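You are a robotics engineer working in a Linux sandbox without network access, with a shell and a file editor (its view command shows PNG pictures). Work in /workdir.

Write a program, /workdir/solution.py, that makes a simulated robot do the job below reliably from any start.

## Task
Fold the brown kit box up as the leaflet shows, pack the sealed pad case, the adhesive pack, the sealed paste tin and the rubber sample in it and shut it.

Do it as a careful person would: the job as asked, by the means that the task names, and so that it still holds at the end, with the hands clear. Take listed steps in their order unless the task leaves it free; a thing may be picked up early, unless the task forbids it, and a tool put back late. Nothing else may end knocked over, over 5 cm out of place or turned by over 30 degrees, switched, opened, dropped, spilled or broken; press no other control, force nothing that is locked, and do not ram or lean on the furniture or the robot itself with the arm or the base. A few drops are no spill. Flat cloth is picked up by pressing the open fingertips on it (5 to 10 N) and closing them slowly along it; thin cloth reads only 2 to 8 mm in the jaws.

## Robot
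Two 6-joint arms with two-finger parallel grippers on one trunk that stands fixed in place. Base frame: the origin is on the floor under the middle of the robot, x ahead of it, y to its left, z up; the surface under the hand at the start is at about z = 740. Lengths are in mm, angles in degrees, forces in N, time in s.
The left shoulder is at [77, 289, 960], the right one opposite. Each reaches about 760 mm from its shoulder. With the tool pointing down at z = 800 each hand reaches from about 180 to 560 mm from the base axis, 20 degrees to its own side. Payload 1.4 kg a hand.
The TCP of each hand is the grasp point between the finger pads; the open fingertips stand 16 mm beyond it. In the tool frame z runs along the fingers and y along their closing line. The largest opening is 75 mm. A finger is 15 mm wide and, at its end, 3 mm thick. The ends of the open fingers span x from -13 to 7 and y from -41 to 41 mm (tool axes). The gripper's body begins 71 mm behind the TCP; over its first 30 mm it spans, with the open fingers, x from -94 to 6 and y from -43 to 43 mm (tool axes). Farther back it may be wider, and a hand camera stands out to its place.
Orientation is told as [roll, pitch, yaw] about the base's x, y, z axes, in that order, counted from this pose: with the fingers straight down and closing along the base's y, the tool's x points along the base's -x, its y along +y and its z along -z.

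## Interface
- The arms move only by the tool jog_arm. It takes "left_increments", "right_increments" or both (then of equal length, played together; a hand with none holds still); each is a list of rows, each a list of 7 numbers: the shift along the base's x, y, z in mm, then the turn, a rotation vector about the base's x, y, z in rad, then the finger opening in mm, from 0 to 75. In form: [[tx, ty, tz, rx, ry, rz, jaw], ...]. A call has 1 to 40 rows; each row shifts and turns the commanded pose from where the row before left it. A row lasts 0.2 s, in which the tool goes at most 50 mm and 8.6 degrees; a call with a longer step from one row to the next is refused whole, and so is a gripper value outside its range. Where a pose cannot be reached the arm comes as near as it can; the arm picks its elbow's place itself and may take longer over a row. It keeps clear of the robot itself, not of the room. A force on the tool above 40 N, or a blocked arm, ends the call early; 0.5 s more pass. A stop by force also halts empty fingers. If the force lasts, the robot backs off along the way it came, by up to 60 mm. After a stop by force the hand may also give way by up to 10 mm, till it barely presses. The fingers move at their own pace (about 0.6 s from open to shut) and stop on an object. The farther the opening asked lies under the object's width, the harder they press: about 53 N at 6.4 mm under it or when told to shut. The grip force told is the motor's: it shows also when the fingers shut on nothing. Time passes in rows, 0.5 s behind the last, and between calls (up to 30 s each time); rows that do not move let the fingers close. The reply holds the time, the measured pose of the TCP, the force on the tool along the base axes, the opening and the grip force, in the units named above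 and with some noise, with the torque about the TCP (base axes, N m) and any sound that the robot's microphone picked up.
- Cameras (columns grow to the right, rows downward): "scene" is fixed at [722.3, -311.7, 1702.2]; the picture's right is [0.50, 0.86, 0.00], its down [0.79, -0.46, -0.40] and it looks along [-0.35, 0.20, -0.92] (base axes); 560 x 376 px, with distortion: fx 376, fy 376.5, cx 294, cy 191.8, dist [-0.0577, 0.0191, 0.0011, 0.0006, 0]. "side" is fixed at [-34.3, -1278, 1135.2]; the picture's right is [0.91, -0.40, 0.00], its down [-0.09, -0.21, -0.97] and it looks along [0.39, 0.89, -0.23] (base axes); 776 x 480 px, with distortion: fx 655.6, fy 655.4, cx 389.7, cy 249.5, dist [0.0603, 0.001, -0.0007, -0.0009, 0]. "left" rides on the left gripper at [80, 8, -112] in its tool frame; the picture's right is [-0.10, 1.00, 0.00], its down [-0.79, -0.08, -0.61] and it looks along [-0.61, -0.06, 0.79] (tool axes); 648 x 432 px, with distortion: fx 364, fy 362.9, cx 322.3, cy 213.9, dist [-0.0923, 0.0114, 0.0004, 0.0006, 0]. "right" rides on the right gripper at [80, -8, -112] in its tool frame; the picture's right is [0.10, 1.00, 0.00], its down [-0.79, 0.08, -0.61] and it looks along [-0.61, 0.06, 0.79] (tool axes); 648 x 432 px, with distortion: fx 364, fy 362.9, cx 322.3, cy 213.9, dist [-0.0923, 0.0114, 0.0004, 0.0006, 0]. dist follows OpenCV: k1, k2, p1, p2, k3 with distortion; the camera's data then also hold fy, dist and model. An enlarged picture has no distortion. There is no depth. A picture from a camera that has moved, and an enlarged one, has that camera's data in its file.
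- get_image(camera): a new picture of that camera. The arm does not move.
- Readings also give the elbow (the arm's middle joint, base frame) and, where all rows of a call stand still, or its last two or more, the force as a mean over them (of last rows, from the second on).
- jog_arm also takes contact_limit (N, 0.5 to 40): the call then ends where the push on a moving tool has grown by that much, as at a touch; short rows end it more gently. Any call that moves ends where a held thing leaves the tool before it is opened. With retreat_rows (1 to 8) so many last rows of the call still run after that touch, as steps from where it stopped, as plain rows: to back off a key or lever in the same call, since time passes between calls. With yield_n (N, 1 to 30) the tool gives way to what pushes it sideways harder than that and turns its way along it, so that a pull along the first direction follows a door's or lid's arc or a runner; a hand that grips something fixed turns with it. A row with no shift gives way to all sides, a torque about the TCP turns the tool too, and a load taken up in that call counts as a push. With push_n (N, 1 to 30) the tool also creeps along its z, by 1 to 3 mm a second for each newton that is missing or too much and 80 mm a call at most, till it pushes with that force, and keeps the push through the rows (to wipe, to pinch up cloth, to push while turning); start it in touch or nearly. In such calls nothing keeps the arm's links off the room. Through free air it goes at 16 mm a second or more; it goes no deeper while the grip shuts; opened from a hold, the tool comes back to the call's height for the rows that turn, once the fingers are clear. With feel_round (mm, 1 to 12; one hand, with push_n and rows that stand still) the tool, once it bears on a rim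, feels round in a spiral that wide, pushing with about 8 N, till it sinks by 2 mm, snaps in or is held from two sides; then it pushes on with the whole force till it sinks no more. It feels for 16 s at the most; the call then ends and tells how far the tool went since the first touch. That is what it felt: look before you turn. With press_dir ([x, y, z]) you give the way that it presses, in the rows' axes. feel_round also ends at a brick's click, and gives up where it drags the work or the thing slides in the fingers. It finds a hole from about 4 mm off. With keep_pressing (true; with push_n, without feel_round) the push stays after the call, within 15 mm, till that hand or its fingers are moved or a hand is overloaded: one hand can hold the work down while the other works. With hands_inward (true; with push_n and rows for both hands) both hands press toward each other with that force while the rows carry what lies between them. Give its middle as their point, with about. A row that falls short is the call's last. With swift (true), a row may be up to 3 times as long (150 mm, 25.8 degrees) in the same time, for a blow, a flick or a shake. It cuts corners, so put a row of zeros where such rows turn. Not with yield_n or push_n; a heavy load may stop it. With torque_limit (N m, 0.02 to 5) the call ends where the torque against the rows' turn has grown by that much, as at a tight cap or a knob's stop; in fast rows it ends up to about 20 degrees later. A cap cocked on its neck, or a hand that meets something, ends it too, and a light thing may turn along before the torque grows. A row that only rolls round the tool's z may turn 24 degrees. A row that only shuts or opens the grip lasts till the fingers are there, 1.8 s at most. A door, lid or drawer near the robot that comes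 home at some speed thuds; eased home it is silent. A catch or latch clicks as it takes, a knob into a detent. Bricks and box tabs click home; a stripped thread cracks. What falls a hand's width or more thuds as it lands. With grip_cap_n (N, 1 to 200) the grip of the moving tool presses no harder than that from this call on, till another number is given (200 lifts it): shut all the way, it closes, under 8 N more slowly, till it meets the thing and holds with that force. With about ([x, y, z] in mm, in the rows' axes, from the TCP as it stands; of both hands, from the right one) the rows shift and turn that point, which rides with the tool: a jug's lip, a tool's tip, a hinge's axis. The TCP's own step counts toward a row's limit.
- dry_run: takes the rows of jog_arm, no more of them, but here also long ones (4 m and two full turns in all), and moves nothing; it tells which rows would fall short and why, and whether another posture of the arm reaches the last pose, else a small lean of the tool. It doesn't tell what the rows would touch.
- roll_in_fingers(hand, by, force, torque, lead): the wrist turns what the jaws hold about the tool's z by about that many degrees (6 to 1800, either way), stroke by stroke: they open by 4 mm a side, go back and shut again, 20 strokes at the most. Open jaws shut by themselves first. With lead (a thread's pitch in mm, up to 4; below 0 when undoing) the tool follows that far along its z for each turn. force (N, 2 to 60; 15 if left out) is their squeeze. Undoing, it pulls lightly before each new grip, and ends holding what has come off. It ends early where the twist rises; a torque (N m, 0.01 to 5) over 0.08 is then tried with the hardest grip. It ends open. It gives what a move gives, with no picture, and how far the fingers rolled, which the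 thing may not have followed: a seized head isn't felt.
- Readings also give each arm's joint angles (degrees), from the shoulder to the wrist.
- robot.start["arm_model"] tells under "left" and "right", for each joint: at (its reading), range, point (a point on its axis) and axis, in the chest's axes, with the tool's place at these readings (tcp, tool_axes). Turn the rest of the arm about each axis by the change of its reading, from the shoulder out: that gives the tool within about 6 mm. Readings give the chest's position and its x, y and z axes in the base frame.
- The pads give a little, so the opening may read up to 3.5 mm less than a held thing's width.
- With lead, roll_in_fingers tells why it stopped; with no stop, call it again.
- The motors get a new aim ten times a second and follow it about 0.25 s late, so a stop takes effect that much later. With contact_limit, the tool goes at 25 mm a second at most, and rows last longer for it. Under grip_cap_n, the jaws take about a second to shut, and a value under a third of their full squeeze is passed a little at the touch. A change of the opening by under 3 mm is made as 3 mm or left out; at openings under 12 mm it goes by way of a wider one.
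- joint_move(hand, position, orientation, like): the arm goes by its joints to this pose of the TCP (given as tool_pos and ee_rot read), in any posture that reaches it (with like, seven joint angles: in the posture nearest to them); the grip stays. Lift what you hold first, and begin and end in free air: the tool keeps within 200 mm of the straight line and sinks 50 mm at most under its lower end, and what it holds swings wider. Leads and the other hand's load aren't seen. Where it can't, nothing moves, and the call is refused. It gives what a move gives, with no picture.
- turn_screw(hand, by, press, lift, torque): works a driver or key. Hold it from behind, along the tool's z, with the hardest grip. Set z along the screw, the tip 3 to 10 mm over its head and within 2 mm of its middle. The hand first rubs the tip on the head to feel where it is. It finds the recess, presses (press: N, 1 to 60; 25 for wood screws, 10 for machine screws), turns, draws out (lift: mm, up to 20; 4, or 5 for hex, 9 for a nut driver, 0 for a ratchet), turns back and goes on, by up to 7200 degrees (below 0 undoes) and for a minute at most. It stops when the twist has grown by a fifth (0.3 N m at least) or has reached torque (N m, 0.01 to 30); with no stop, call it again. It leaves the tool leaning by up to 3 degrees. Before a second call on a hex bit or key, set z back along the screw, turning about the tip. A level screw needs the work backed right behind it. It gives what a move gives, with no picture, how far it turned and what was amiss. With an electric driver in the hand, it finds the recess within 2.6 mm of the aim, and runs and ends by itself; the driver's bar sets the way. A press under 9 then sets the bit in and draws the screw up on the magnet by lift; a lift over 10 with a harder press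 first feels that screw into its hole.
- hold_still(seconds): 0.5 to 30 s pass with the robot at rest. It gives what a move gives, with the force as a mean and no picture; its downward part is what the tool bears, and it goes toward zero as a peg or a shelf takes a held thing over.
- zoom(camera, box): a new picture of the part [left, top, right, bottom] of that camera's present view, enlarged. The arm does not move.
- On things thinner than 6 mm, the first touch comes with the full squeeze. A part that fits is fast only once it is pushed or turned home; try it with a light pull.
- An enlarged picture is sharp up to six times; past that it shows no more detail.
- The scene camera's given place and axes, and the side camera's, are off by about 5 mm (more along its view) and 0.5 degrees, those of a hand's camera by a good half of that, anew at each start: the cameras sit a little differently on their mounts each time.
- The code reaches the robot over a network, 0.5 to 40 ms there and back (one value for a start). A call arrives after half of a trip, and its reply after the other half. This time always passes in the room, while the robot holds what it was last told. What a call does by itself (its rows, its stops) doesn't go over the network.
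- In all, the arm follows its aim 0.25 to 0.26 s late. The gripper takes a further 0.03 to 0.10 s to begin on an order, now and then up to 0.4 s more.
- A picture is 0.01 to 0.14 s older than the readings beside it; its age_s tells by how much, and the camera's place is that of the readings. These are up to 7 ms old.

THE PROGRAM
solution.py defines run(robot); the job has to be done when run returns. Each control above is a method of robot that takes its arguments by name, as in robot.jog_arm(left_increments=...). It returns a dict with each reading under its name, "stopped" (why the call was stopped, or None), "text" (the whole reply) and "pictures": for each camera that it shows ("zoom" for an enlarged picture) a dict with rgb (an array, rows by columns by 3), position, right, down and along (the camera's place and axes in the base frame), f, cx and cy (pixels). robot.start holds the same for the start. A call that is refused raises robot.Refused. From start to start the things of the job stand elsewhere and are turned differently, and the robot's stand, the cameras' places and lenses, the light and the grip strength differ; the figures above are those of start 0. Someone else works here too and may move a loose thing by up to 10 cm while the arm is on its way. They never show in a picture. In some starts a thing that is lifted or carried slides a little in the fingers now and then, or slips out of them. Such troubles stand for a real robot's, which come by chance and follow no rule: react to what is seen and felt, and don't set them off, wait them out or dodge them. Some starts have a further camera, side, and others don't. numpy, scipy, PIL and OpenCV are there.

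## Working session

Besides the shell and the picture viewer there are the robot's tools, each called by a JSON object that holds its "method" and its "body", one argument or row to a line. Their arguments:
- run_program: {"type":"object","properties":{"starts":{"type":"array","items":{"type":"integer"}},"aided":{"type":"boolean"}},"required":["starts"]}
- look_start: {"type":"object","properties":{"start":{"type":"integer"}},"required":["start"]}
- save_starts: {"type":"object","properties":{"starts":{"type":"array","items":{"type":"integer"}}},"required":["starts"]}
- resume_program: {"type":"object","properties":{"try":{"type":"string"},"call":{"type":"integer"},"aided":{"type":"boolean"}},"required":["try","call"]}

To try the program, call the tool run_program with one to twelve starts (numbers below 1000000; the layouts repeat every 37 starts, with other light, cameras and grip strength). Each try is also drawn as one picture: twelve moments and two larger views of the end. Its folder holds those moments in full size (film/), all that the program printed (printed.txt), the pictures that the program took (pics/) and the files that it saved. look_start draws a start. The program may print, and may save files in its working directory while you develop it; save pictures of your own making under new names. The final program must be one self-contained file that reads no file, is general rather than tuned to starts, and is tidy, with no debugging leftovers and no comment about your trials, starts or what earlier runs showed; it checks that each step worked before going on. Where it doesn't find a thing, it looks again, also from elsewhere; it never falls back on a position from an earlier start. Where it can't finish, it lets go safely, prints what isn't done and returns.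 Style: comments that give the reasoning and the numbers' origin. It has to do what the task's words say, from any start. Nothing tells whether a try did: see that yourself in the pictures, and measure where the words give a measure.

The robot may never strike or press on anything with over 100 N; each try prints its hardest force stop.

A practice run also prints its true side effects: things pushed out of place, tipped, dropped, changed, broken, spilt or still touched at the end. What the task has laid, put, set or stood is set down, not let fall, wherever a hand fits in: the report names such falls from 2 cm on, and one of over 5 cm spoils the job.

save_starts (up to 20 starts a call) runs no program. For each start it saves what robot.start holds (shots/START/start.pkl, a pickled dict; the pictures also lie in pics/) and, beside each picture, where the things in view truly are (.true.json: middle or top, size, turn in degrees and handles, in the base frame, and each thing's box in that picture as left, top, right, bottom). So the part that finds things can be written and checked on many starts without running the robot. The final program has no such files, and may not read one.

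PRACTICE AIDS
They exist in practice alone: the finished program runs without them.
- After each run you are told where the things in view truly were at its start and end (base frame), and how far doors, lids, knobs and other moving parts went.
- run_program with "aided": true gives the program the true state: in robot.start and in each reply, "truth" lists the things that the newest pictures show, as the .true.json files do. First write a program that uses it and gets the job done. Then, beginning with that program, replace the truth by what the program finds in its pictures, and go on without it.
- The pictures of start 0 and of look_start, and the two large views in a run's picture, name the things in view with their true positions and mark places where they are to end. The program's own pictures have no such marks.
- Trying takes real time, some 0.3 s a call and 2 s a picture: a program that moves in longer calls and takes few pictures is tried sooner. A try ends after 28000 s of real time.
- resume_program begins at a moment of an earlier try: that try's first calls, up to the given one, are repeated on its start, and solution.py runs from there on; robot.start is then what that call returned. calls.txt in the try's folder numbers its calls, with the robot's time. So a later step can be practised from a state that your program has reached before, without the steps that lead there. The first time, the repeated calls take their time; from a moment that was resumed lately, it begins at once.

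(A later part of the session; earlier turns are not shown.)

```bash
cd /workdir; cat src/1_kin.py src/2_box.py src/3_plan.py
```

```text
"""Folds the kit box, packs the four things in it and shuts it.

Lengths are in mm, angles in degrees, forces in N, moments in N mm.
"""
from collections import namedtuple
from contextlib import suppress
from copy import deepcopy
from itertools import product

import cv2
import numpy as np
from scipy.optimize import least_squares
from scipy.spatial.transform import Rotation

HANDS = ('left', 'right')
SIDE = {'left': 1, 'right': -1}
OTHER = {'left': 'right', 'right': 'left'}
TABLE = 740.
EX, EY, UP = np.eye(3)


class Trouble(Exception):
    """A step that cannot be done or did not work."""


# ---------------------------------------------------------------- geometry

def sin(a):
    return np.sin(np.radians(a))


def cos(a):
    return np.cos(np.radians(a))


def atan(y, x):
    return np.degrees(np.arctan2(y, x))


def wrap(a):
    return (a + 180) % 360 - 180


def dot(a, b):
    return np.einsum('...i,...i->...', a, b)


def norm(v):
    return np.sqrt(dot(v, v))


def cross(a, b):
    return a[..., [1, 2, 0]] * b[..., [2, 0, 1]] - a[..., [2, 0, 1]] * b[..., [1, 2, 0]]


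def turn(vector):
    """Rotation matrix of a rotation vector given in degrees."""
    return Rotation.from_rotvec(vector, degrees=True).as_matrix()


def turn_of(R):
    return Rotation.from_matrix(R).as_rotvec(degrees=True)


DOWN = np.diag([-1., 1., -1.])    # tool axes at roll = pitch = yaw = 0


def tool(yaw, tilt=0., toward=0.):
    """Tool axes with the fingers leaning by `tilt` so that they point toward that azimuth."""
    return turn(tilt * np.array([sin(toward), -cos(toward), 0])) @ turn(yaw * UP) @ DOWN


# ---------------------------------------------------------------- the arms
# Link sizes follow from robot.start["arm_model"]. All poses below are those of the point
# between the fingertips, 16 mm beyond the TCP.

TIP = np.array([0, 0, 16.])
WRIST = np.array([-44, 0, -182.4])
UPPER, FORE, LINK, CRANK = 264., 252.2, 74., 13.77
Q_LOW = np.array([-148, -88, CRANK + 4, -88, -88, -118])
Q_HIGH = np.array([148, 118, 175, 88, 88, 118])


def shoulder(hand):
    return np.array([60, 300. * SIDE[hand], 960])


def ik(hand, p, R):
    """Joint angles for poses, and how much reach is left."""
    w = p + R @ WRIST - shoulder(hand)
    az = atan(w[..., 1], w[..., 0])
    e = np.stack([cos(az), sin(az), 0 * az], -1)
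    z = R[..., 2]
    pitch = atan(dot(z, e), z[..., 2]) % 360
    r, h = dot(w, e) - 20 - LINK * sin(pitch), w[..., 2] - LINK * cos(pitch)
    bend = np.degrees(np.arccos(np.clip((r * r + h * h - UPPER ** 2 - FORE ** 2) / (2 * UPPER * FORE), -1, 1)))
    j2 = atan(r, h) - atan(FORE * sin(bend), UPPER + FORE * cos(bend))
    j5 = np.degrees(np.arcsin(np.clip(dot(z, cross(UP, e)), -1, 1)))
    x0 = e * cos(pitch)[..., None] - UP * sin(pitch)[..., None]
    j6 = atan(dot(R[..., 0], cross(z, x0)), dot(R[..., 0], x0))
    q = np.stack([-SIDE[hand] * az, j2, bend + CRANK, pitch - j2 - bend - CRANK, j5, j6], -1)
    return q, UPPER + FORE - np.hypot(r, h)


def fk(hand, q):
    """Pose for joint angles, with a point on each joint's axis and that axis."""
    j1, j2, j3, j4, j5, j6 = np.moveaxis(np.asarray(q)[..., None], -2, 0)
    e = cos(j1) * EX - SIDE[hand] * sin(j1) * EY
    n = cross(UP, e)

    def along(a):
        return e * sin(a) + UP * cos(a)

    base = shoulder(hand) + 0 * e
    elbow = base + 20 * e + UPPER * along(j2)
    fourth = elbow + FORE * along(j2 + j3 - CRANK)
    wrist = fourth + LINK * along(j2 + j3 + j4)
    z = along(j2 + j3 + j4) * cos(j5) + n * sin(j5)
    x0 = along(j2 + j3 + j4 + 90)
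    x = x0 * cos(j6) + cross(z, x0) * sin(j6)
    R = np.stack([x, cross(z, x), z], -1)
    points = np.stack([base, base + 20 * e, elbow, fourth, wrist, wrist], -2)
    axes = np.stack([0 * e - SIDE[hand] * UP, n, n, n, -x0, z], -2)
    return wrist - R @ WRIST, R, points, axes


# The joints are springs with dry friction and some play (N m/rad and degrees, from comparing
# commands, readings and pictures).
STIFF = np.array([80, 80, 80, 10, 10, 10.])
DRAG_UP = np.array([.28, 1.3, .6, .7, .72, .58])
DRAG_DOWN = np.array([.3, 1.2, 1.2, .72, .72, .72])
LASH = np.array([.17, .09, .04, .07, .1, .12])
SAG = np.array([0, .04, .07, .1, .1, 0])        # degrees per N m of gravity
DROOP = np.array([0, 0, 0, .1, .1, .4])         # play that gravity takes up
MASS = np.array([0, 1.2, 1., .45, .4, .65])

# What differs from start to start, with its spread: the joints' zeros (6), the camera's place and
# turn on its mount (3 + 3), the arm's place and turn on the trunk (3 + 3).
CAL_SPREAD = np.r_[.6, .6, .6, 3.5, 3.5, 3.5, 3, 3, 3, .3, .3, .3, 14, 8, 8, .7, 1, .3]


def sag(hand, q):
    """How far gravity bends the links past the motors' readings."""
    p, R, P, A = fk(hand, q)
    centres = np.concatenate([P[..., :1, :], (P[..., 1:4, :] + P[..., 2:5, :]) / 2,
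                              (P[..., 4, :] + 20 * R[..., 2])[..., None, :], (p + R @ [-40, 0, -96])[..., None, :]], -2)
    outboard = np.triu(np.ones((6, 6))) * MASS
    lever = outboard @ centres - outboard.sum(1)[:, None] * P
    torque = 9.81e-3 * (lever[..., 0] * A[..., 1] - lever[..., 1] * A[..., 0])
    return SAG * torque + DROOP * np.tanh(torque / .05)


def play(lag):
    return -LASH * np.clip(lag / [.25, 1, .6, .6, .6, .5], -1, 1)


def true_pose(hand, q, cal):
    p, R = fk(hand, q + cal[:6])[:2]
    foot, B = shoulder(hand) - 40 * UP, turn(cal[15:])
    return foot + (p - foot) @ B.T + cal[12:15], B @ R


def link_angles(hand, p, R, cal):
    foot, B = shoulder(hand) - 40 * UP, turn(cal[15:])
    q, slack = ik(hand, foot + (p - cal[12:15] - foot) @ B, B.T @ R)
    return q - cal[:6], slack


def give(hand, q, wrench):
    """How far past q the joints must be aimed for the tip to exert this force and moment."""
    p, _, P, A = fk(hand, q)
    moment = cross(p[..., None, :] - P, wrench[..., None, :3]) + wrench[..., None, 3:]
    return np.degrees(dot(A, moment) / 1000 / STIFF)


# ---------------------------------------------------------------- the box
# Box frame: origin on the table under the floor's middle, u across the blank (away from the robot),
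# v along it toward the front wall. The outline was measured in pictures of the flat blank.

Panel = namedtuple('Panel', 'parent pivot axis outline')
CARD = 3.


def make_panels():
    def both(half):
        return half + [(-u, v) for u, v in half[::-1]]

    panels = {
        'floor': (None, (0, 0), (1, 0), both([(91.5, -86.5), (91.5, 86.5)])),
        'front': ('floor', (0, 86.5), (1, 0), both([(92.7, 86.5), (92.7, 139.5)])),
        'top': ('front', (0, 139.5), (1, 0), both([(88.9, 139.5), (88.5, 146.3)])),
        'inner': ('top', (0, 146.3), (1, 0),
                  both([(88.5, 146.3), (85.7, 196.7), (67.5, 196.7), (65.7, 199.5), (35, 199.5), (33.2, 196.7)])),
        'back': ('floor', (0, -86.5), (-1, 0), both([(91.7, -139.8), (91.7, -86.5)])),
        'lid': ('back', (0, -139.8), (-1, 0), both([(88, -302.8), (88, -139.8)])),
        'flap': ('lid', (0, -302.8), (-1, 0), both([(70.6, -347.8), (82.2, -302.8)])),
    }
    wall = [(91.5, -83.5), (144.3, -83.5), (144.3, 83.5), (91.5, 83.5)]
    ear = [(94.8, 83.3), (142.5, 83.3), (142.5, 122.7), (132.4, 142.7), (94.8, 142.7)]
    wing = [(88, -296.3), (131.8, -279), (131.8, -195.5), (123.5, -178), (114.3, -163.5), (105, -154),
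            (96, -147.5), (88, -146.5)]
    for name, s in (('near', -1), ('far', 1)):
        def mirrored(outline, t=1):
            return [(s * u, t * v) for u, v in outline][::s * t]

        panels[name] = ('floor', (s * 91.5, 0), (0, -s), mirrored(wall))
        panels[name + ' front ear'] = (name, (s * 118.6, 83.3), (1, 0), mirrored(ear))
        panels[name + ' back ear'] = (name, (s * 118.6, -83.3), (-1, 0), mirrored(ear, -1))
        panels[name + ' wing'] = ('lid', (s * 87, -237), (0, -s), mirrored(wing))
    return {name: Panel(parent, np.array([*pivot, CARD / 2]), np.array([*axis, 0.]), np.array(outline, float))
            for name, (parent, pivot, axis, outline) in panels.items()}


PANELS = make_panels()
HINGES = list(PANELS)[1:]
SLOTS = [np.array([(s * 32, 77.4), (s * 32, 82), (s * 68.7, 82), (s * 68.7, 77.4)][::s]) for s in (1, -1)]


def half_planes(outline):
    hull = cv2.convexHull(outline.astype(np.float32))[:, 0].astype(float)
    edge = np.roll(hull, -1, 0) - hull
    normal = np.c_[edge[:, 1], -edge[:, 0]] / norm(edge)[:, None]
    return normal, dot(normal, hull)


BOUNDS = {name: half_planes(panel.outline) for name, panel in PANELS.items()}


class Box:
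    """Where the box is (x, y, yaw), how far each crease is folded, and how far it is tipped over its front edge."""

    def __init__(self, pose, angles=None, tilt=0.):
        self.pose, self.tilt = np.array(pose, float), tilt
        self.angles = dict.fromkeys(HINGES, 0.) | (angles or {})
        level = turn(self.pose[2] * UP)
        self.axes = level @ turn(-tilt * EX) if tilt else level
        self.origin = np.array([*self.pose[:2], TABLE]) + 88 * (level - self.axes)[:, 1]

    def point(self, *uvz):
        return self.origin + self.axes @ uvz

    def local(self, points):
        return (points - self.origin) @ self.axes

    def folded(self, angles):
        return Box(self.pose, self.angles | angles, self.tilt)

    def frames(self):
        """For each panel the turn and shift that take its points from the flat blank to the base frame."""
        frames = {'floor': (self.axes, self.origin)}
        for name in HINGES:
            parent, pivot, axis, _ = PANELS[name]
            Rp, tp = frames[parent]
            R = Rp @ turn(np.asarray(self.angles[name], float)[..., None] * axis)
            frames[name] = R, tp + Rp @ pivot - R @ pivot
        return frames

    def crease(self, name):
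        """Middle of a crease, and its axis."""
        parent, pivot, axis, _ = PANELS[name]
        R, t = self.frames()[parent]
        return t + R @ pivot, R @ axis

    def distances(self, points):
        """For each panel, how far the points (poses x points x 3) are from it, at least."""
        out = {}
        for name, (R, t) in self.frames().items():
            flat = (points - t[..., None, :]) @ R
            normal, offset = BOUNDS[name]
            beside = (flat[..., :2] @ normal.T - offset).max(-1)
            above = np.abs(flat[..., 2] - CARD / 2) - CARD / 2
            out[name] = np.hypot(np.maximum(beside, 0), np.maximum(above, 0))
        return out


# ---------------------------------------------------------------- room for the arms

# A key pose of a hand: tip, tool axes, finger opening, and the force and moment that it exerts.
# `folds` names the creases that this move changes, with their angles at this key.
Key = namedtuple('Key', 'p R jaw wrench folds', defaults=(np.zeros(6), {}))


def wrench_at(force, lever=np.zeros(3)):
    return np.r_[force, cross(lever, force)]


def finger_balls():
    """A finger is a flat wedge: straight on the camera's side, sloping at 45 degrees on the other."""
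    balls = []
    for depth in (1.3, 6, 11, 16, 22, 28, 35, 43, 52, 64):
        r = np.interp(depth, [0, 28, 52, 64], [2.5, 7.5, 18, 24]) / 2
        back = np.interp(depth, [0, 28, 52, 64], [-7, -33, -57, -88]) + 1.4 * r
        balls += [(x, r, -depth, r) for x in np.linspace(back, 6 - r, int((6 - r - back) / max(1.6 * r, 7)) + 2)]
    return np.array(balls)


FINGER = finger_balls()
FINGERS = 2 * len(FINGER)
PALM = np.array([(x, y, -91, 14) for x in (-6, -31, -56, -81) for y in (-31, 0, 31)]
                + [(-44, 0, z, 30) for z in (-121, -151, -182, -196)]
                + [(82, 0, -131, 22), (50, 0, -134, 10), (20, 0, -134, 10)])
RADII = np.r_[FINGER[:, 3], FINGER[:, 3], PALM[:, 3], 34, 34, 34, 36, 36, np.full(8, 36)]


def arm_balls(hand, q, jaw):
    """Centres of the balls that fill the fingers, the hand and the forearm; and the joints' points."""
    p, R, P, A = fk(hand, q)
    finger = FINGER[:, :3] + jaw[:, None, None] / 2 * EY
    own = np.concatenate([finger, finger * [1, -1, 1], np.broadcast_to(PALM[:, :3], (len(q), len(PALM), 3))], 1)
    links = [P[:, 4] - 30 * A[:, 4], P[:, 4] - 58 * A[:, 4], (P[:, 4] + P[:, 3]) / 2 - 45 * A[:, 4],
             P[:, 3] - 12 * A[:, 3], P[:, 3] + 12 * A[:, 3]]
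    links += [P[:, 3] + (P[:, 2] - P[:, 3]) * t for t in np.linspace(.12, 1, 8)]
    return np.concatenate([p[:, None] + own @ np.swapaxes(R, 1, 2), np.stack(links, 1)], 1), P


# The robot's own guard is coarser than that: it keeps the two wrists' joints 150 mm apart, and the
# arms 42 mm ahead of the platform under the trunk (both found with dry_run).
GUARD_RADII = np.r_[72, 72, np.full(6, 53), 50]


def guard_balls(balls, P):
    fore = [P[:, 3] + (P[:, 2] - P[:, 3]) * t for t in np.linspace(.2, 1, 6)]
    return np.stack([P[:, 4], P[:, 3], *fore, balls[:, FINGERS + 16]], 1)


def platform_gap(balls):
    out = np.stack([balls[..., 0] - 192, np.abs(balls[..., 1]) - 424, np.abs(balls[..., 2] - 825) - 45], -1)
    return norm(np.maximum(out, 0)) + np.minimum(out.max(-1), 0) - RADII


def between(keys, step, step_turn, step_force=np.inf):
    """The keys with poses put in between, as one Key of arrays. The first key is left out."""
    p, R, jaw, wrench = (np.array([key[i] for key in keys], float) for i in range(4))
    spin = turn_of(R[1:] @ np.swapaxes(R[:-1], 1, 2))
    counts = np.ceil(np.max([norm(np.diff(p, axis=0)) / step, norm(spin) / step_turn,
                             norm(np.diff(wrench[:, :3], axis=0)) / step_force], 0) + 1e-6).astype(int)
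    i = np.repeat(np.arange(len(counts)), counts)
    t = np.concatenate([np.arange(1, n + 1) / n for n in counts])

    def blend(values):
        return (values[i].T * (1 - t) + values[i + 1].T * t).T

    names = {name for key in keys for name in key.folds}
    folds = {name: blend(np.array([key.folds.get(name, np.nan) for key in keys])) for name in names}
    return Key(blend(p), turn(spin[i] * t[:, None]) @ R[i], blend(jaw), blend(wrench), folds)


# The x of the bench's front edge and of the leaflet's foot, and the y beyond which the tube rack stands.
Bench = namedtuple('Bench', 'edge back right')


class Room:
    """What is known of the bench, and how well a move fits in it."""

    def __init__(self, arms):
        self.arms = arms
        self.box = self.bench = None
        self.things = {}
        self.why = {}

    def parked(self, hand):
        return self.arms[hand].shape(PARK[hand])

    def outside(self):
        return [thing for thing in self.things.values() if np.abs(self.box.local(thing.middle)).max() > 85]

    def clutter_gap(self, balls):
        """The leaflet leans back from its foot; it is 330 mm tall and ends 580 mm to the left of the
        rack, which is 135 mm tall."""
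        x, y, z = np.moveaxis(balls - TABLE * UP, -1, 0)
        leaflet = np.max([(self.bench.back - x) * cos(12) + z * sin(12), z - 330, y - self.bench.right - 580], 0)
        rack = np.maximum(y - self.bench.right, z - 135)
        gap = np.minimum(leaflet, rack)
        for thing in self.things.values():
            gap = np.minimum(gap, thing.distance(balls))
        return gap - RADII

    def margin(self, hand, keys, touch=(), need=-np.inf, other=None, box=None):
        """The least room (mm; a joint's degree counts as 2) along the keys. The fingers may touch the
        panels named. The check stops as soon as the room is under `need`."""
        arm, path = self.arms[hand], between([keys[0], *keys], 15, 12)
        q, slack = link_angles(hand, path.p, path.R, arm.cal)
        aim = q + give(hand, q + arm.cal[:6], path.wrench)
        return self.margin_of_joints(hand, q, aim, path, touch, need, other, box, slack)

    def margin_of_joints(self, hand, q, aim, path, touch=(), need=-np.inf, other=None, box=None, slack=np.inf):
        arm, box = self.arms[hand], box or self.box
        both = np.concatenate([q, aim])
        why = self.why = {'reach': np.min(slack) - 4, 'joints': 2 * np.minimum(both - Q_LOW, Q_HIGH - both).min() - 5}
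        if min(why.values()) < need:
            return min(why.values())
        aimed, P = arm_balls(hand, aim, path.jaw)
        why['platform'] = platform_gap(aimed).min()
        why['strain'] = 112 - norm(fk(hand, aim)[0] - fk(hand, q)[0]).max()    # more counts as a blocked arm
        balls = arm.placed(arm_balls(hand, q + arm.cal[:6], path.jaw)[0])
        height = balls[..., 2] - RADII - TABLE
        why['table'] = height[:, FINGERS:].min() - 6
        why['clutter'] = self.clutter_gap(balls).min()
        if min(why.values()) < need:
            return min(why.values())
        other_balls, other_guard = other or self.arms[OTHER[hand]].shape()
        why['guard'] = (norm(guard_balls(aimed, P)[:, :, None] - other_guard) - GUARD_RADII[:, None] - GUARD_RADII).min()
        near = norm(other_balls - balls.mean((0, 1))) < norm(balls - balls.mean((0, 1))).max() + 100
        if near.any():
            why['arm'] = (norm(balls[:, ::2, None] - other_balls[near]) - RADII[::2, None] - RADII[near]).min() - 10
        folds = {name: np.where(np.isnan(a), box.angles[name], a) for name, a in path.folds.items()}
        for name, distance in box.folded(folds).distances(balls).items():
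            gap = distance - RADII
            why[name] = gap[:, FINGERS:].min() - 4 if name in touch else min(gap[:, FINGERS:].min() - 4, 2 * gap.min() - 4)
        return min(why.values())

    def places(self):
        """Poses to which the box could be slid: well on the bench, clear of leaflet and rack, and as far
        to the left as the things there allow, or part of that way."""
        frames = Box([0, 0, 0], self.box.angles).frames()
        rims = np.concatenate([MARK_PLACE[MARK_PANEL == i] @ R.T + t for i, (R, t) in enumerate(frames.values())])
        things = np.concatenate([thing.rim() for thing in self.outside()] + [np.full((1, 3), 1e4)])
        for yaw in (0, -12, 10):
            rim = rims @ turn(yaw * UP).T
            apart = (things[:, None] - rim[rim[:, 1] > 0]).reshape(-1, 3)
            nearest = self.bench.edge + 50 + max(0, -220 * sin(yaw))
            for x in np.arange(self.bench.back - 10 - rim[:, 0].max(), max(nearest, 320), -20):
                left = min(apart[np.abs(apart[:, 0] - x) < 10, 1].min(initial=np.inf) - 5, self.bench.right + 500)
                right = self.bench.right - 10 - rim[:, 1].min()
                yield from (np.array([x, y, yaw]) for y in np.arange(left, right, -50))


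def best(options, margin_of, floor=-np.inf, enough=8.):
    """Of (cost, choice) the choice with most room less its cost, and that score, if it is over `floor`.
    Room beyond `enough` is no gain; the model is a little stout, so 4 mm less than none will do."""
    chosen, score = None, floor
    for cost, choice in sorted(options, key=lambda option: option[0]):
        if enough - cost <= score:
            break
        margin = margin_of(choice, max(min(score + cost, (score + cost) / 4), -4))
        if margin > -4 and min(margin, 4 * margin, enough) - cost > score:
            chosen, score = choice, min(margin, 4 * margin, enough) - cost
    return chosen, score
```

```bash
cd /workdir; cat src/5_ctl.py src/6_job.py
```

```text
# ---------------------------------------------------------------- driving the arms

class Arm:
    """Aims the joints beyond their goal by just what friction and the wanted force take away."""

    def __init__(self, hand, reply):
        self.hand = hand
        self.cal = np.zeros(18)
        self.jaw = 75.
        self.read(reply)
        self.restart()
        self.adrift = False

    def read(self, reply):
        self.R = Rotation.from_euler('xyz', reply[self.hand + '_ee_rot'], degrees=True).as_matrix() @ DOWN
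        self.p = np.array(reply[self.hand + '_tool_pos']) + self.R @ TIP
        self.q = ik(self.hand, self.p, self.R)[0]
        self.gap = reply[self.hand + '_finger_gap']
        self.grip = reply[self.hand + '_grip_force']

    def restart(self):
        """After a stop the robot's command is where the hand stands, give or take a few mm."""
        self.sent, self.adrift = (self.p, self.R), True
        self.aim, self.goal, self.drag, self.wrench = self.q, self.q, np.zeros(6), np.zeros(6)

    def links(self):
        return self.q + sag(self.hand, self.q) + play(self.aim - self.q)

    def pose(self):
        return true_pose(self.hand, self.links(), self.cal)

    def key(self):
        return Key(*true_pose(self.hand, self.goal + sag(self.hand, self.goal), self.cal), self.jaw, self.wrench)

    def placed(self, points):
        foot = shoulder(self.hand) - 40 * UP
        return foot + (points - foot) @ turn(self.cal[15:]).T + self.cal[12:15]

    def shape(self, key=None):
        """The arm's balls and the guard's, as it stands or at a key."""
        q, aim, jaw = self.goal, self.aim, self.jaw
        if key is not None:
            q, jaw = link_angles(self.hand, key.p, key.R, self.cal)[0], key.jaw
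            aim = q + give(self.hand, q + self.cal[:6], key.wrench)
        jaw = np.array([jaw])
        return (self.placed(arm_balls(self.hand, (q + self.cal[:6])[None], jaw)[0][0]),
                guard_balls(*arm_balls(self.hand, aim[None], jaw))[0])

    def rows_to(self, aim, jaw):
        p, R = fk(self.hand, aim)[:2]
        shift = (p - R @ TIP) - (self.sent[0] - self.sent[1] @ TIP)
        spin = turn_of(R @ self.sent[1].T)
        count = int(max(norm(shift) / 49, norm(spin) / 8.5)) + 1
        self.sent, self.aim, self.jaw = (p, R), aim, float(jaw)
        return [[*(shift / count).tolist(), *np.radians(spin / count).tolist(), self.jaw]] * count

    def rows(self, links, jaws, wrenches):
        rows = []
        for q, extra, jaw in zip(links - sag(self.hand, links), give(self.hand, links + self.cal[:6], wrenches), jaws):
            self.drag = np.clip(self.drag + 8 * (q - self.goal), -DRAG_DOWN - LASH, DRAG_UP + LASH)
            self.goal = q
            rows += self.rows_to(q + self.drag + extra, jaw)
        self.wrench = wrenches[-1]
        return rows

    def force(self):
        """The force that the tip exerts, from the joints' lag; friction makes it unsure by some 3 N."""
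        weight = 1 / np.array([.45, 1.8, 1.3, .14, .14, .14]) * STIFF
        per_newton = give(self.hand, np.tile(self.q, (3, 1)), np.eye(6)[:3])
        return np.linalg.lstsq((per_newton * weight).T, (self.aim - self.q) * weight, rcond=None)[0]


PARK = {'left': Key(np.array([270., 350, 930]), tool(0), 75), 'right': Key(np.array([230., -520, 950]), tool(-45), 75)}


class Stopped(Trouble):
    """The robot ended a move early."""


class Rig:
    def __init__(self, robot):
        self.robot = robot
        self.reply = robot.start
        self.arms = {hand: Arm(hand, robot.start) for hand in HANDS}
        self.room = Room(self.arms)
        self.belief = Belief()
        self.clicks = 0

    def take(self, reply):
        self.reply = reply
        for arm in self.arms.values():
            arm.read(reply)
        self.clicks += 'click' in (reply.get('heard') or '')

    def send(self, hand, rows, rest=0, others=(), **settings):
        """Plays the rows, and those of the other hand beside them."""
        plays = {hand: rows, OTHER[hand]: list(others)} if others else {hand: rows}
        count = max(len(rows), len(others)) + rest
        plays = {name: own + [[0.] * 6 + [self.arms[name].jaw]] * (count - len(own)) for name, own in plays.items()}
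        for i in range(0, count, 40):
            self.take(self.robot.jog_arm(**{name + '_increments': own[i:i + 40] for name, own in plays.items()}, **settings))
            short = [f'{name}: {value}' for name, value in self.reply.items() if 'reach' in name]
            if self.reply['stopped'] or short:
                for name, own in plays.items():
                    self.arms[name].jaw = own[i:i + 40][-1][6]
                for name in HANDS if self.reply['stopped'] else plays:
                    self.arms[name].restart()
                raise Stopped(f"{hand} hand: {self.reply['stopped'] or short[0]}")

    def move(self, hand, keys, step=12., rest=0, brace=0., **settings):
        """Straight through the keys, `step` mm a row. The other hand takes up the share `brace` of the level push."""
        arm, other = self.arms[hand], self.arms[OTHER[hand]]
        path = between([arm.key(), *keys], step, min(6., step / 2), 2 if brace else 4)
        links, others = link_angles(hand, path.p, path.R, arm.cal)[0], ()
        if brace:
            still = np.tile(link_angles(other.hand, *other.key()[:2], other.cal)[0], (len(links), 1))
            others = other.rows(still, [other.jaw] * len(links), -brace * path.wrench * [1, 1, 0, 0, 0, 0])
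        self.send(hand, arm.rows(links, path.jaw, path.wrench), rest, others, **settings)

    def insist(self, hand, key, *pace, **settings):
        """Card that gives way between the fingers is reported as a lost load; the move then goes on."""
        for _ in range(3):
            try:
                return self.move(hand, [key], *pace, **settings)
            except Stopped as stop:
                print(stop)
                if 'held thing' not in str(stop):
                    raise

    def wait(self, seconds):
        self.take(self.robot.hold_still(seconds=seconds))

    def settle(self, hand, tolerance=.8):
        """Nudges the joints that friction has left short of their goal."""
        arm = self.arms[hand]
        for _ in range(4):
            if norm(arm.pose()[0] - arm.key().p) < tolerance:
                return
            lag = arm.aim - arm.q
            error = arm.goal - arm.q - play(lag)
            drag = np.where(error > 0, DRAG_UP, -DRAG_DOWN)
            # A joint that already pulls the right way needs only the rest added; any other has to
            # cross its friction first.
            aim = np.where(lag * np.sign(error) > .6 * np.abs(drag), arm.aim + error, arm.goal + .85 * drag)
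            aim = np.where(np.abs(error) > .06, aim, arm.aim)
            arm.drag = aim - arm.goal
            self.send(hand, arm.rows_to(aim, arm.jaw), 1)

    def route(self, hand, key):
        """A way through free air: up as far as needed, across by the joints, and down."""
        arm, best = self.arms[hand], (-np.inf, None)
        ends = [arm.key(), key]
        first, last = arm.goal + sag(hand, arm.goal), link_angles(hand, key.p, key.R, arm.cal)[0]
        at_ends = np.array([first, last])
        at_ends = self.room.margin_of_joints(hand, at_ends, at_ends, Key(None, None, np.array([arm.jaw, key.jaw])))
        ways = product((0, 50, 120, 220), (0, 50, 120, 220), (0, 70), (0, 70))
        for *lifts, inward, ahead in sorted(ways, key=sum):
            vias = []
            for end, lift in zip(ends, lifts):
                toward = (shoulder(hand) - end.p) * [1, 1, 0]
                p = end.p + lift * UP + (inward * toward / norm(toward) + ahead * EX) * min(lift / 120, 1)
                vias.append(link_angles(hand, p, end.R, arm.cal)[0].clip(Q_LOW + 6, Q_HIGH - 6) if lift else None)
            corners = [q for q in (first, *vias, last) if q is not None]
            links = []
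            for a, b in zip(corners, corners[1:]):
                (p0, p1), (R0, R1) = fk(hand, np.array([a, b]))[:2]
                count = int(max(norm(p1 - p0) / 35, norm(turn_of(R1 @ R0.T)) / 7, np.abs(b - a).max() / 7)) + 1
                links += list(np.linspace(a, b, count + 1)[1:])
            links = np.array(links)
            jaws = np.interp(np.linspace(0, 1, len(links) + 1)[1:], [.3, .7], [arm.jaw, key.jaw])
            fine = np.concatenate([(links + np.r_[[first], links[:-1]]) / 2, links])
            margin = self.room.margin_of_joints(hand, fine, fine, Key(None, None, np.r_[jaws, jaws]), need=best[0])
            # The hand cuts corners at this speed, so 20 mm is wanted, but no more than the ends have.
            if margin > best[0] + .5:
                best = margin, (links, jaws)
            if margin > min(20, at_ends - 1):
                break
        return best[0] - min(at_ends, 0), best[1]

    def travel(self, hand, key, rest=0):
        arm = self.arms[hand]
        for _ in range(3):
            margin, (links, jaws) = self.route(hand, key)
            if margin < -3:
                self.escape(hand)
                continue
            try:
                self.send(hand, arm.rows(links, jaws, np.zeros((len(links), 6))), rest, grip_cap_n=200)
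            except Stopped as stop:
                print(stop)
                if norm(arm.key().p - key.p) > 15:
                    continue
            if arm.adrift:    # only a move by the joints sets the command outright
                p, R = arm.sent
                self.take(self.robot.joint_move(hand=hand, position=(p - R @ TIP).tolist(), like=list(self.reply[hand + '_joint angles']),
                                                orientation=Rotation.from_matrix(R @ DOWN).as_euler('xyz', degrees=True).tolist()))
                arm.adrift = False
            return
        raise Trouble(f'no free way for the {hand} hand')

    def park(self, hand):
        if norm(self.arms[hand].key().p - PARK[hand].p) > 30:
            self.travel(hand, PARK[hand])

    def escape(self, hand, jaw=75):
        """After a move that went wrong: opens and draws back, from wherever the hand stands."""
        for _ in range(3):
            p, R = self.arms[hand].key()[:2]
            try:
                self.move(hand, [Key(p, R, jaw)], rest=2, grip_cap_n=200)
                self.move(hand, [Key(p + (TABLE + 95 - p[2]).clip(10) * (UP - R[:, 2]) / (1 - R[2, 2]), R, jaw)])
                return
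            except Stopped:
                continue

    def picture(self, camera, data=None):
        """A new picture, with both arms blanked out of it."""
        picture = Picture(camera, data or self.robot.get_image(camera=camera)['pictures'][camera])
        if camera in HANDS:    # the camera's place tells where the arm has come to rest
            arm, (place, axes) = self.arms[camera], MOUNT[camera]
            arm.R = picture.axes @ axes.T
            arm.p = picture.position - arm.R @ place
            arm.q = ik(camera, arm.p, arm.R)[0]
            picture.links = arm.links()
        eye, axes = self.belief.camera(picture)
        for hand, arm in self.arms.items():
            balls = arm.placed(arm_balls(hand, (arm.links() + arm.cal[:6])[None], np.array([arm.gap]))[0][0])
            picture.hide(balls, RADII + (4 if hand == camera else 8), eye, axes)
        return picture

    def believe(self):
        self.room.box = self.belief.box()
        for hand, arm in self.arms.items():
            arm.cal = self.belief.x[Belief.PART[hand]]

    def glance(self, picture):
        """Learns what it can from a picture that may show little of the box."""
        self.belief.update(picture, 2)
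        self.believe()

    def look(self, camera, picture=None):
        """Brings the belief up to date with a new picture. Returns the fit, or None if the box is not seen."""
        picture = picture or self.picture(camera)
        belief, second = deepcopy(self.belief), deepcopy(self.belief)
        fit = belief.update(picture)
        astray = (fit.sought >= 8) & (fit.found < .55 * fit.sought)
        if astray.any() or fit.share < .7:    # an earlier fit may have been wrong, or a crease has crept
            second.moved(12)
            second.loosen('angles', 12. * CARRIES[astray].any(0) * second.loose * (second.x[Belief.PART['angles']] > 3))
            again = second.update(picture, 12)
            if again.share >= GOOD_FIT and again.score > fit.score + 3:
                belief, fit = second, again
        if fit.share < GOOD_FIT:    # someone may have moved the box
            pictures = [self.picture('scene'), picture]
            belief.search(pictures, 140, 42)
            fit = [belief.update(one) for one in pictures][-1]
        if fit.share < GOOD_FIT:
            return None
        self.belief = belief
        self.believe()
        return fit


# ---------------------------------------------------------------- finding the blank

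def view_key(room, hand, point, spin=0, tilt=0, side=0):
    """A pose over `point`, turned against the arm's plane as asked. If there is no room for that, the
    hand comes toward its shoulder and looks out from there."""
    toward = (shoulder(hand) - point) * [1, 1, 0]
    azimuth = atan(-toward[1], -toward[0])
    for share in np.arange(0, 1, .05):
        key = Key(point + toward * share / 2, tool(0, 40 * share, azimuth) @ DOWN @ tool(azimuth + spin, tilt, azimuth + side), 75)
        if room.margin(hand, [key]) > 10:
            return key
    return None


def inspect(rig, hand, *names, sure=2.):
    """Looks from where most is learnt, until these creases are known to `sure` degrees."""
    room, belief, arm = rig.room, rig.belief, rig.arms[hand]
    rig.believe()
    for _ in range(4):
        middle = np.mean([room.box.crease(name)[0] for name in names] or [room.box.origin], 0) * [1, 1, 0] + TABLE * UP
        views = []
        for dx, dy, z, spin, tilt, side in belief.random.uniform([-120, -120, 75, -100, 0, 0], [80, 120, 190, 100, 40, 360], (90, 6)):
            p = middle + [dx, dy, z]
            key = Key(p, tool(atan(*(p - shoulder(hand))[1::-1]) + spin, tilt, side), 75)
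            q, slack = link_angles(hand, key.p, key.R, arm.cal)
            if slack > 15 and (q > Q_LOW + 8).all() and (q < Q_HIGH - 8).all():
                views.append((belief.doubt_after(hand, key) + np.abs(q - arm.goal).max() / 120, key))
        for _, key in sorted(views, key=lambda view: view[0]):
            if room.margin(hand, [key], need=15) > 15 and rig.route(hand, key)[0] > 0:
                rig.travel(hand, key, 1)
                if rig.look(hand) and all(rig.belief.doubt(name) < sure for name in names):
                    return
                break
        belief = rig.belief
    raise Trouble(f'cannot make out the box ({", ".join(names)})')


def spot(rig, picture, names=KINDS):
    """Notes where the things in this picture lie, and returns their names."""
    found = set()
    for name in names:
        thing = find_thing(picture, *rig.belief.camera(picture), name)
        if thing is not None:
            if np.abs(rig.room.box.local(thing.middle)).max() < 85:    # it stands on the box's floor
                thing = find_thing(picture, *rig.belief.camera(picture), name, TABLE + CARD) or thing
            rig.room.things[name] = thing
            found.add(name)
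    return found


def survey(rig):
    """Finds the blank, and calibrates each arm on it: six views that turn every wrist joint both ways."""
    room, belief = rig.room, rig.belief
    pictures = [rig.picture(camera, rig.robot.start['pictures'][camera]) for camera in ('scene', 'right')]
    belief.search(pictures, 230, 56)
    for picture in pictures:
        belief.update(picture)
    rig.believe()
    room.bench = find_bench([(picture, *belief.camera(picture)) for picture in pictures], room.box)
    for hand in ('right', 'left'):
        rig.park(OTHER[hand])
        seen = 0
        for spin, tilt, side, v, z in ((0, 0, 0, 0, 150), (70, 20, 60, 20, 130), (30, 30, 0, -20, 120),
                                       (-30, 25, -70, 0, 130), (-75, 15, -40, 20, 110), (0, 20, 80, 30, 100)):
            key = view_key(room, hand, room.box.point(-50, v + 20 * SIDE[hand], z), spin, tilt, side)
            if key is not None:
                rig.travel(hand, key, 2)
                pictures.append(rig.picture(hand))
                seen += rig.look(hand, pictures[-1]) is not None
        if seen < 4:
            raise Trouble(f'the {hand} camera did not find the blank')
    rig.travel('left', view_key(room, 'left', room.box.origin + [-60, 270, 200]), 1)
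    close = spot(rig, rig.picture('left'))
    rig.park('left')
    pictures.append(rig.picture('scene'))
    rig.look('scene', pictures[-1])
    spot(rig, pictures[-1], set(KINDS) - close)
    room.bench = room.bench._replace(**dict(zip(('edge', 'back'), find_bench(
        [(picture, *rig.belief.camera(picture)) for picture in pictures], room.box))))
```

```bash
cd /workdir; cat src/7_pinch.py src/8_ears.py
```

```text
# ---------------------------------------------------------------- folding with one hand
# A crease keeps 0.55 of what it was bent beyond 11 degrees, and 0.65 if it is held there for 6 s. So each
# panel is lifted a little, then stood up, and then bent far past the upright.

SIDES = 'near', 'far'
DEPTH = {'near': 52.8, 'far': 52.8, 'near wing': 44.8, 'far wing': 44.8, 'flap': 45., 'top': 60.}
SPAN = {'near': (0, -60, 60), 'far': (0, -60, 60), 'flap': (0, -55, 55), 'near wing': (0, -30, 30), 'far wing': (0, -30, 30),
        'top': (-50, 50)}    # the inner wall is taken by a tab
# The side walls and the wings have to stay square, and the flap well short of it,
# since its spring against the front wall is all that keeps the lid shut.
GOAL = {'near': 149, 'far': 149, 'near wing': 168, 'far wing': 168, 'flap': 92}
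PRESS = 19.    # as much as the arm gives at full stretch without counting as blocked
LIFTED = 12.5    # from this angle on an edge stands high enough for a fingertip to get a hold
LEVEL = -3.    # this roll puts the outer fingertip on the bench while the inner one is on the card


def spring_back(angle):
    return .65 * max(angle - 11, 0)


def crease_moment(angle):
    """What a crease as long as a side wall's asks for: 3.5 N mm for each degree that it would spring back."""
    return 3.5 * (angle - spring_back(angle))


class Pinch:
    """A hand astride a crease. Places are (outward, up) from the crease. The inner fingertip,
    the anchor, pins the card; a roll of the hand lifts the outer one."""

    inset, press, clearance = 7., PRESS, 11.
    rolls = 40, 34, 28, 22

    def __init__(self, box, name, hand, along, flip, roll):
        origin, self.axis = box.crease(name)
        self.origin = (origin + along * self.axis) * [1, 1, 0] + (TABLE + CARD / 2) * UP
        self.out = cross(UP, self.axis)
        self.name, self.hand, self.flip, self.roll = name, hand, flip, roll
        self.depth, self.start = DEPTH[name], max(box.angles[name], 0)
        self.touch = name, PANELS[name].parent, 'floor', 'inner', name + ' front ear', name + ' back ear'

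    def span(self, roll, inset, angle):
        """The opening at which the outer finger just touches the panel."""
        if angle - roll <= 90:
            return inset * cos(roll) + self.depth * cos(angle - roll) + CARD / 2 * (sin(angle - roll) - sin(roll))
        return (inset * sin(angle) + CARD / 2 * (1 - cos(angle))) / sin(angle - roll)

    def key(self, roll, anchor, gap, angle, press=0., moment=0., jaw=None):
        """`press` bears on the anchor, and `moment` turns about it as the fold does."""
        closing = cos(roll) * self.out + sin(roll) * UP
        y, z = self.flip * closing, sin(roll) * self.out - cos(roll) * UP
        p = self.origin + anchor[0] * self.out + anchor[1] * UP + gap / 2 * closing
        wrench = wrench_at(-press * UP, -gap / 2 * closing) + np.r_[0, 0, 0, moment * self.axis]
        return Key(p, np.stack([cross(y, z), y, z], 1), gap if jaw is None else jaw, wrench, {self.name: angle})

    def landing(self):
        """Hover, come close, touch and press. On a flat panel the outer fingertip takes a share of the
        push at first, so that it is sure to reach the bench."""
        wide = min(75, self.span(LEVEL, self.inset, self.start) + self.clearance)
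        stages = ((25 + self.depth * sin(self.start), 0, 0), (4, 0, 0), (-2, 1, .5), (0, .6 * self.press, .3), (0, self.press, .12))
        return [self.key(LEVEL, (-self.inset, CARD / 2 + height), wide, self.start, press, -share * press * wide * (self.start < 20))
                for height, press, share in stages]

    def leaving(self, roll, inset, angle):
        return [self.key(turned, (-inset, CARD / 2 + height), 75, angle, press)
                for turned, height, press in ((roll, 0, 3), (roll / 2, 8, 0), (0, 22 + self.depth * sin(angle), 0))]

    def keys(self):
        return self.landing() + self.folding()


class Lift(Pinch):
    """The pad catches a flat panel's cut edge by only a millimetre, and creeps off it within seconds.
    With the anchor right on the crease the opening stays the same, so the roll can be quick."""

    inset, squeeze = 3., 13

    def folding(self):
        gap = self.span(LEVEL, 0, self.start)
        return [self.key(roll, (0, CARD / 2), gap, self.start + roll - LEVEL, self.press - max(roll, 0) / 7,
                         2 * (roll - LEVEL) if roll > LEVEL else -.12 * self.press * gap, gap - 1.4)
                for roll in np.linspace(LEVEL, self.roll, 5)]

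    def work(self, rig):
        arm, keys = rig.arms[self.hand], self.folding()
        arm.jaw = 0
        rig.move(self.hand, [keys[0]._replace(jaw=0)], 3, rest=5, grip_cap_n=self.squeeze)
        arm.jaw = arm.gap - .8
        keys = [key._replace(jaw=arm.jaw) for key in keys]
        rig.belief.folded(self.name, max(self.start, 10), 7)
        rig.move(self.hand, keys[1:], 14, rest=2, grip_cap_n=200)
        rig.move(self.hand, keys[2:3], 10)
        rig.move(self.hand, self.leaving(self.roll / 2, 3, 18))


class Climb(Pinch):
    """Once the edge stands 10 mm high, it sticks on the outer pad as the fingers shut, and the inner
    fingertip slides up the panel's face: the panel ends upright between the pads. Rolled further, it
    bends with the bench holding the rest of the blank down."""

    press = 10.
    rolls = 59, 56, 52, 46, 40, 34, 28, 22

    def __init__(self, box, name, hand, along, flip, roll):
        super().__init__(box, name, hand, along, flip, min(roll, GOAL[name] - 90))

    def landing(self):
        height = self.depth * sin(self.start) - 15
        if height < 5:
            return super().landing()
        return [self.key(0, (self.depth * cos(self.start) / 2 - 30, height + above), 60, self.start) for above in (40, 0, 0)]

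    def on_face(self, angle, radius, side):
        return np.array([cos(angle), sin(angle)]) * radius + side * CARD / 2 * np.array([sin(angle), -cos(angle)])

    def clamped(self, roll, radius, press):
        """From 135 degrees on a side wall's ears bear on the blank and bend back, at 30 N mm a degree."""
        angle = 90 + roll
        ears = 30 * max(angle - 135, 0) * (self.name in SIDES)
        press += ears / 60
        return self.key(roll, self.on_face(angle, radius, -1), CARD, angle, press,
                        crease_moment(angle) * (press > 0) + ears - press * radius * sin(roll), 0)

    def folding(self, radius=32.):
        return [self.clamped(roll, radius, 3) for roll in np.linspace(0, self.roll, 5)]

    def work(self, rig):
        arm = rig.arms[self.hand]
        rig.belief.folded(self.name, (self.start + 45) / 2, 20)
        arm.jaw = 0
        if arm.wrench.any():
            rig.move(self.hand, [self.key(-2, (-1, CARD / 2), 24, self.start, self.press, jaw=0)], rest=2)
        else:
            rig.move(self.hand, [self.clamped(0, self.depth - 15, 0)], 4, rest=3)
        for _ in range(2):    # the edge has carried the hand up, and does so further as the push eases
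            radius = (arm.pose()[0] - self.origin) @ UP
            rig.move(self.hand, [self.clamped(-2, radius, 3)], 8)
        if not 1 < arm.gap < 4:
            raise Stopped(f'the {self.name} panel was not caught')
        radius = (arm.pose()[0] - self.origin) @ UP
        hoped, upright = spring_back(90 + self.roll), self.clamped(0, radius, 0)
        rig.belief.folded(self.name, hoped - 15, 15)
        rig.move(self.hand, self.folding(radius), 8)
        rig.wait(6)
        rig.belief.folded(self.name, hoped, 4)
        if self.name in SIDES and self.roll > 50:
            for ear in self.touch[-2:]:
                rig.belief.folded(ear, 100 - 2 * self.roll, 7)
        rig.move(self.hand, [self.clamped(self.roll / 2, radius, 3), upright], 10)
        out = upright.p + self.depth * cos(hoped) / 2 * self.out
        rig.move(self.hand, [Key(out, upright.R, 60)], 6, rest=1)
        rig.move(self.hand, [Key(out + (75 - radius) * UP, upright.R, 60)])


class Flatten(Pinch):
    """Where the wrist cannot roll far enough, the outer fingertip carries a standing panel over toward the
    anchor, keeping to one spot on it. A tilted fingertip holds with a friction of only 0.3, so the arm
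    pushes inward as well, as hard as the bench's friction (also 0.3) takes."""

    inset, press = 52., 18.
    rolls = 40, 35, 30

    def folding(self):
        keys, radius = [], self.inset * sin(self.roll)
        for angle in np.linspace(self.start, GOAL[self.name], 9):
            out = self.inset + radius * cos(angle) + CARD / 2 * sin(angle)
            up = radius * sin(angle) - CARD / 2 * (1 + cos(angle))
            roll = atan(up, out)
            gap = np.hypot(out, up) if angle - roll > 90 else min(75, self.span(roll, self.inset, angle))
            push = min(crease_moment(angle), 4 * (angle - self.start)) / radius
            key = self.key(roll, (-self.inset, CARD / 2), gap, angle, self.press, push * (radius + self.inset * cos(angle)))
            inward = wrench_at(-min(push * sin(angle), .32 * self.press) * self.out, -self.flip * gap / 2 * key.R[:, 1])
            keys.append(key._replace(wrench=key.wrench + inward))
        return keys

    def work(self, rig):
        keys, hoped = self.folding(), spring_back(GOAL[self.name])
        rig.belief.folded(self.name, (self.start + hoped) / 2, 12)
        for key in keys:
            rig.move(self.hand, [key], 8)
        rig.wait(6)
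        rig.move(self.hand, keys[:1:-1], 8)
        rig.move(self.hand, self.leaving(self.roll * .6, self.inset, hoped))


def plan_pinch(room, box, floor, name, enough=0.):
    """The best (kind, hand, along, flip, roll). Once a panel stands, only what takes it to `enough` will do."""
    def margin_of(grip, need):
        pinch = grip[0](box, name, *grip[1:])
        return min(pinch.origin[0] - room.bench.edge - 6,
                   room.margin(pinch.hand, pinch.keys(), pinch.touch, need, box=box, other=room.parked(OTHER[pinch.hand])))

    angle = box.angles[name]
    if angle < LIFTED:
        ways = [((Lift.rolls[0] - roll) / 3, Lift, roll) for roll in Lift.rolls]
    else:
        rolls = {min(roll, GOAL[name] - 90) for roll in Climb.rolls}
        ways = [((max(rolls) - roll) / 3, Climb, roll) for roll in rolls if angle < 50 or spring_back(90 + roll) >= enough]
        ways += [(3 + (Flatten.rolls[0] - roll) / 3, Flatten, roll) for roll in Flatten.rolls if angle >= 50 and 'wing' in name]
    return best([(cost + abs(along) / 50, (kind, hand, along, flip, roll)) for cost, kind, roll in ways
                 for hand, along, flip in product(HANDS if name == 'top' else ['right'], SPAN[name], (1, -1))], margin_of, floor)


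def arrive(rig, hand, key):
    """Goes to a pose over the work and looks from there, which takes out what is left of the arm's
    error. False if the box no longer lies where the move was planned for."""
    planned = rig.room.box
    rig.park(OTHER[hand])
    rig.travel(hand, key, 1)
    return rig.look(hand) is not None and norm(rig.room.box.local(key.p) - planned.local(key.p)) < 15


def pinch(rig, name, kind, *grip):
    hand = grip[0]
    if arrive(rig, hand, kind(rig.room.box, name, *grip).landing()[0]):
        action = kind(rig.room.box, name, *grip)
        try:
            rig.move(hand, action.landing()[1:2], rest=1)
            rig.settle(hand)
            rig.move(hand, action.landing()[2:], 4)
            action.work(rig)
        except Stopped as stop:
            print(stop)
            rig.escape(hand)
            rig.belief.moved(8)
        rig.belief.moved(9)
    inspect(rig, hand, name)


def wall_keys(box, name, along, flip, lean):
    """Over a standing wall, astride it, and shut on it. A wall that leans out is pulled upright."""
    origin, axis = box.crease(name)
    out = cross(UP, axis)
    R = turn(lean * out) @ np.stack([-flip * axis, flip * out, -UP], 1)
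    p = origin + along * axis + 32 * UP
    return [Key(p + 12 * out + 45 * UP, R, 75), Key(p + 12 * out, R, 75), Key(p + 4 * out, R, 30), Key(p, R, 0)]


def plan_shift(room, goal):
    def margin_of(grip, need):
        touch = grip[0], grip[0] + ' front ear', grip[0] + ' back ear', 'top', 'inner'
        return min(room.margin('right', wall_keys(box, *grip), touch, need, box=box, other=room.parked('left'))
                   for box in (room.box, Box(goal, room.box.angles)))

    walls = [name for name in ('near', 'far') if room.box.angles[name] > 50]
    return best([(abs(grip[1]) / 50 + abs(grip[3]) / 5, grip)
                 for grip in product(walls, (0, -50, 50), (1, -1), (0, 20, -20))], margin_of)[0]


def shift(rig, goal, grip):
    """Takes the box by a standing wall and slides it."""
    room, arm, planned = rig.room, rig.arms['right'], rig.room.box
    if arrive(rig, 'right', wall_keys(planned, *grip)[0]):
        keys = wall_keys(room.box, *grip)
        try:
            rig.move('right', keys[1:2])
            rig.move('right', keys[2:], 4, rest=3)
            if 1 < arm.gap < 5:
                keys = wall_keys(Box(goal, room.box.angles), *grip)
                rig.belief.moved(0, (goal + planned.pose) / 2)
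                rig.move('right', keys[3:], 6, rest=1)
                rig.belief.moved(0, goal)
            rig.move('right', keys[1:2], 6, rest=1, grip_cap_n=200)
            rig.move('right', keys[:1])
        except Stopped as stop:
            print(stop)
            rig.escape('right')
            rig.belief.moved(25)
        rig.belief.moved(8)
        rig.belief.folded(grip[0], planned.angles[grip[0]], 3)
    inspect(rig, 'right')


def make_room(rig, planner, *task, good=-1.):
    """A plan for the task. If there is no good one, the box is first slid to where there is."""
    room = rig.room
    for _ in range(3):
        plan, score = planner(room, room.box, -np.inf, *task)
        move, score = None, score + 3
        if plan is not None and score - 3 > good:
            break
        costs = [(norm((pose - room.box.pose) * [1, 1, 2]) / 50 + abs(pose[2]) / 6, pose) for pose in room.places()]
        for cost, pose in sorted(costs, key=lambda place: place[0]):
            there, gain = planner(room, Box(pose, room.box.angles), score + cost, *task)
            grip = there and plan_shift(room, pose)
            if grip:
                move, score = (pose, grip), gain - cost
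        if move is None:
            break
        shift(rig, *move)
        good = -12
    else:
        plan = planner(room, room.box, -np.inf, *task)[0]
    if plan is None:
        raise Trouble(f'no room for the hands ({task[0]})')
    return plan


def raise_panel(rig, name, enough):
    """Pinches a panel, in whichever way its angle allows, until it stays at the angle wanted."""
    for _ in range(8):
        if rig.room.box.angles[name] >= enough:
            return
        pinch(rig, name, *make_room(rig, plan_pinch, name, enough + 2))
    raise Trouble(f'the {name} panel does not stay up')


def raise_sides(rig):
    """The wall with more room comes first; the box can then be slid by it to make room for the other. The
    far wall has to stay square by itself. For the near one the wrist seldom rolls that far, so it is held later."""
    room = rig.room

    def ease(name):
        return min(plan_pinch(room, room.box.folded({name: angle}), -99, name)[1] for angle in (0, 20)) + 4 * (name == 'far')

    for name in sorted(SIDES, key=ease, reverse=True):
        raise_panel(rig, name, 56)
    raise_panel(rig, 'far', 85)
    raise_panel(rig, 'near', 63)


def fold_wings(rig):
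    """Wings and flap are creased while the lid still lies on the bench, which backs it."""
    room, wanted = rig.room, {'near wing': 85, 'far wing': 85, 'flap': 35}
    for _ in range(14):
        left = [name for name in wanted if room.box.angles[name] < wanted[name]]
        if not left:
            return
        name = max(left, key=lambda name: plan_pinch(room, room.box, -99, name, wanted[name])[1])
        pinch(rig, name, *make_room(rig, plan_pinch, name, wanted[name]))
    raise Trouble('the wings or the flap do not stay folded')


# ---------------------------------------------------------------- the ears

EARS = [name for name in HINGES if name.endswith(' ear')]
# How far an ear is turned, and how far it has to stay in. A rising wall pushes the front ears further in,
# as the side walls can still give. Behind, it would jam under an ear that is 3 degrees short of square.
EAR_TURN = {name: (168, 87.5) if 'back' in name else (150, 70) for name in EARS}


def ear_keys(box, name, hand, flip, lead):
    """Over an ear, astride it, shut on it, turned round its crease, and off it. The shutting fingers may
    already bend it by `lead`, which also turns the box by a quarter of that. The hand presses the side wall
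    down along its whole length, so that the box does not turn along."""
    wall, (s, t), start = PANELS[name].parent, np.sign(PANELS[name].pivot[:2]), box.angles[name]
    goal = EAR_TURN[name][0]

    def place(lean, angle, height):
        R, origin = box.folded({wall: lean, name: angle}).frames()[name]
        return origin + R @ [s * (91.5 + height), t * (83.3 + 44 + 4 * flip), CARD / 2], R

    def key(angle, jaw, press=0.):
        p, R = place(89, angle, 32)
        x, z = flip * t * R[:, 1], -s * R[:, 0]
        return Key(p, np.stack([x, cross(z, x), z], 1), jaw, wrench_at(-press * UP, box.crease(wall)[0] - p), {name: min(angle, goal)})

    rest = min(spring_back(goal), 92)
    first, last = key(start + lead, 0), key(rest, 40)
    astride = Key(place(box.angles[wall], start, 40)[0] * [1, 1, 0] + first.p[2] * UP, first.R, 50)
    return ([astride._replace(p=astride.p + 45 * UP), astride, first]
            + [key(angle, 0, 12) for angle in np.linspace(start + lead, goal + lead / 4, 8)]
            + [key(angle, 0, press) for angle, press in ((rest + 45, 8), (rest + 20, 5), (rest, 0))] + [last, last._replace(p=last.p + 50 * UP)])


def plan_ear(room, box, floor, name):
    def margin_of(grip, need):
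        return min(box.crease(wall)[0][0] - room.bench.edge - 6,
                   room.margin(grip[0], ear_keys(box, name, *grip), (name, wall), need, room.parked(OTHER[grip[0]]), box))

    wall = PANELS[name].parent
    return best([(grip[2] / 10 + (grip[0] == 'left'), grip) for grip in product(HANDS, (1, -1), (0, 15, 30))], margin_of, floor)


def fold_ear(rig, name, grip):
    hand, wall = grip[0], PANELS[name].parent
    if arrive(rig, hand, ear_keys(rig.room.box, name, *grip)[0]):
        keys = ear_keys(rig.room.box, name, *grip)
        try:
            rig.move(hand, keys[1:2])
            rig.move(hand, keys[2:3], 4, rest=3)
            if rig.arms[hand].gap < 1:
                raise Stopped(f'the {name} was not caught')
            rig.belief.folded(name, EAR_TURN[name][1] + 6, 10)
            rig.move(hand, keys[3:11], 14)
            rig.wait(7 if 'back' in name else 3)
            rig.move(hand, keys[11:14], 14)
            rig.move(hand, keys[14:15], rest=2)
            rig.move(hand, keys[15:])
        except Stopped as stop:
            print(stop)
            rig.escape(hand)
        rig.belief.moved(10)
        rig.belief.folded(wall, rig.room.box.angles[wall], 3)
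    inspect(rig, hand, name, sure=3)


def fold_ears(rig):
    """The ear with most room goes first, so that the box is slid as seldom as can be."""
    room = rig.room
    raise_panel(rig, 'top', LIFTED)    # the ears would be in the way later
    for _ in range(10):
        left = [name for name in EARS if room.box.angles[name] < EAR_TURN[name][1]]
        if not left:
            return
        name = max(left, key=lambda name: plan_ear(room, room.box, -99, name)[1])
        fold_ear(rig, name, make_room(rig, plan_ear, name))
    raise Trouble('the ears do not stay folded in')
```

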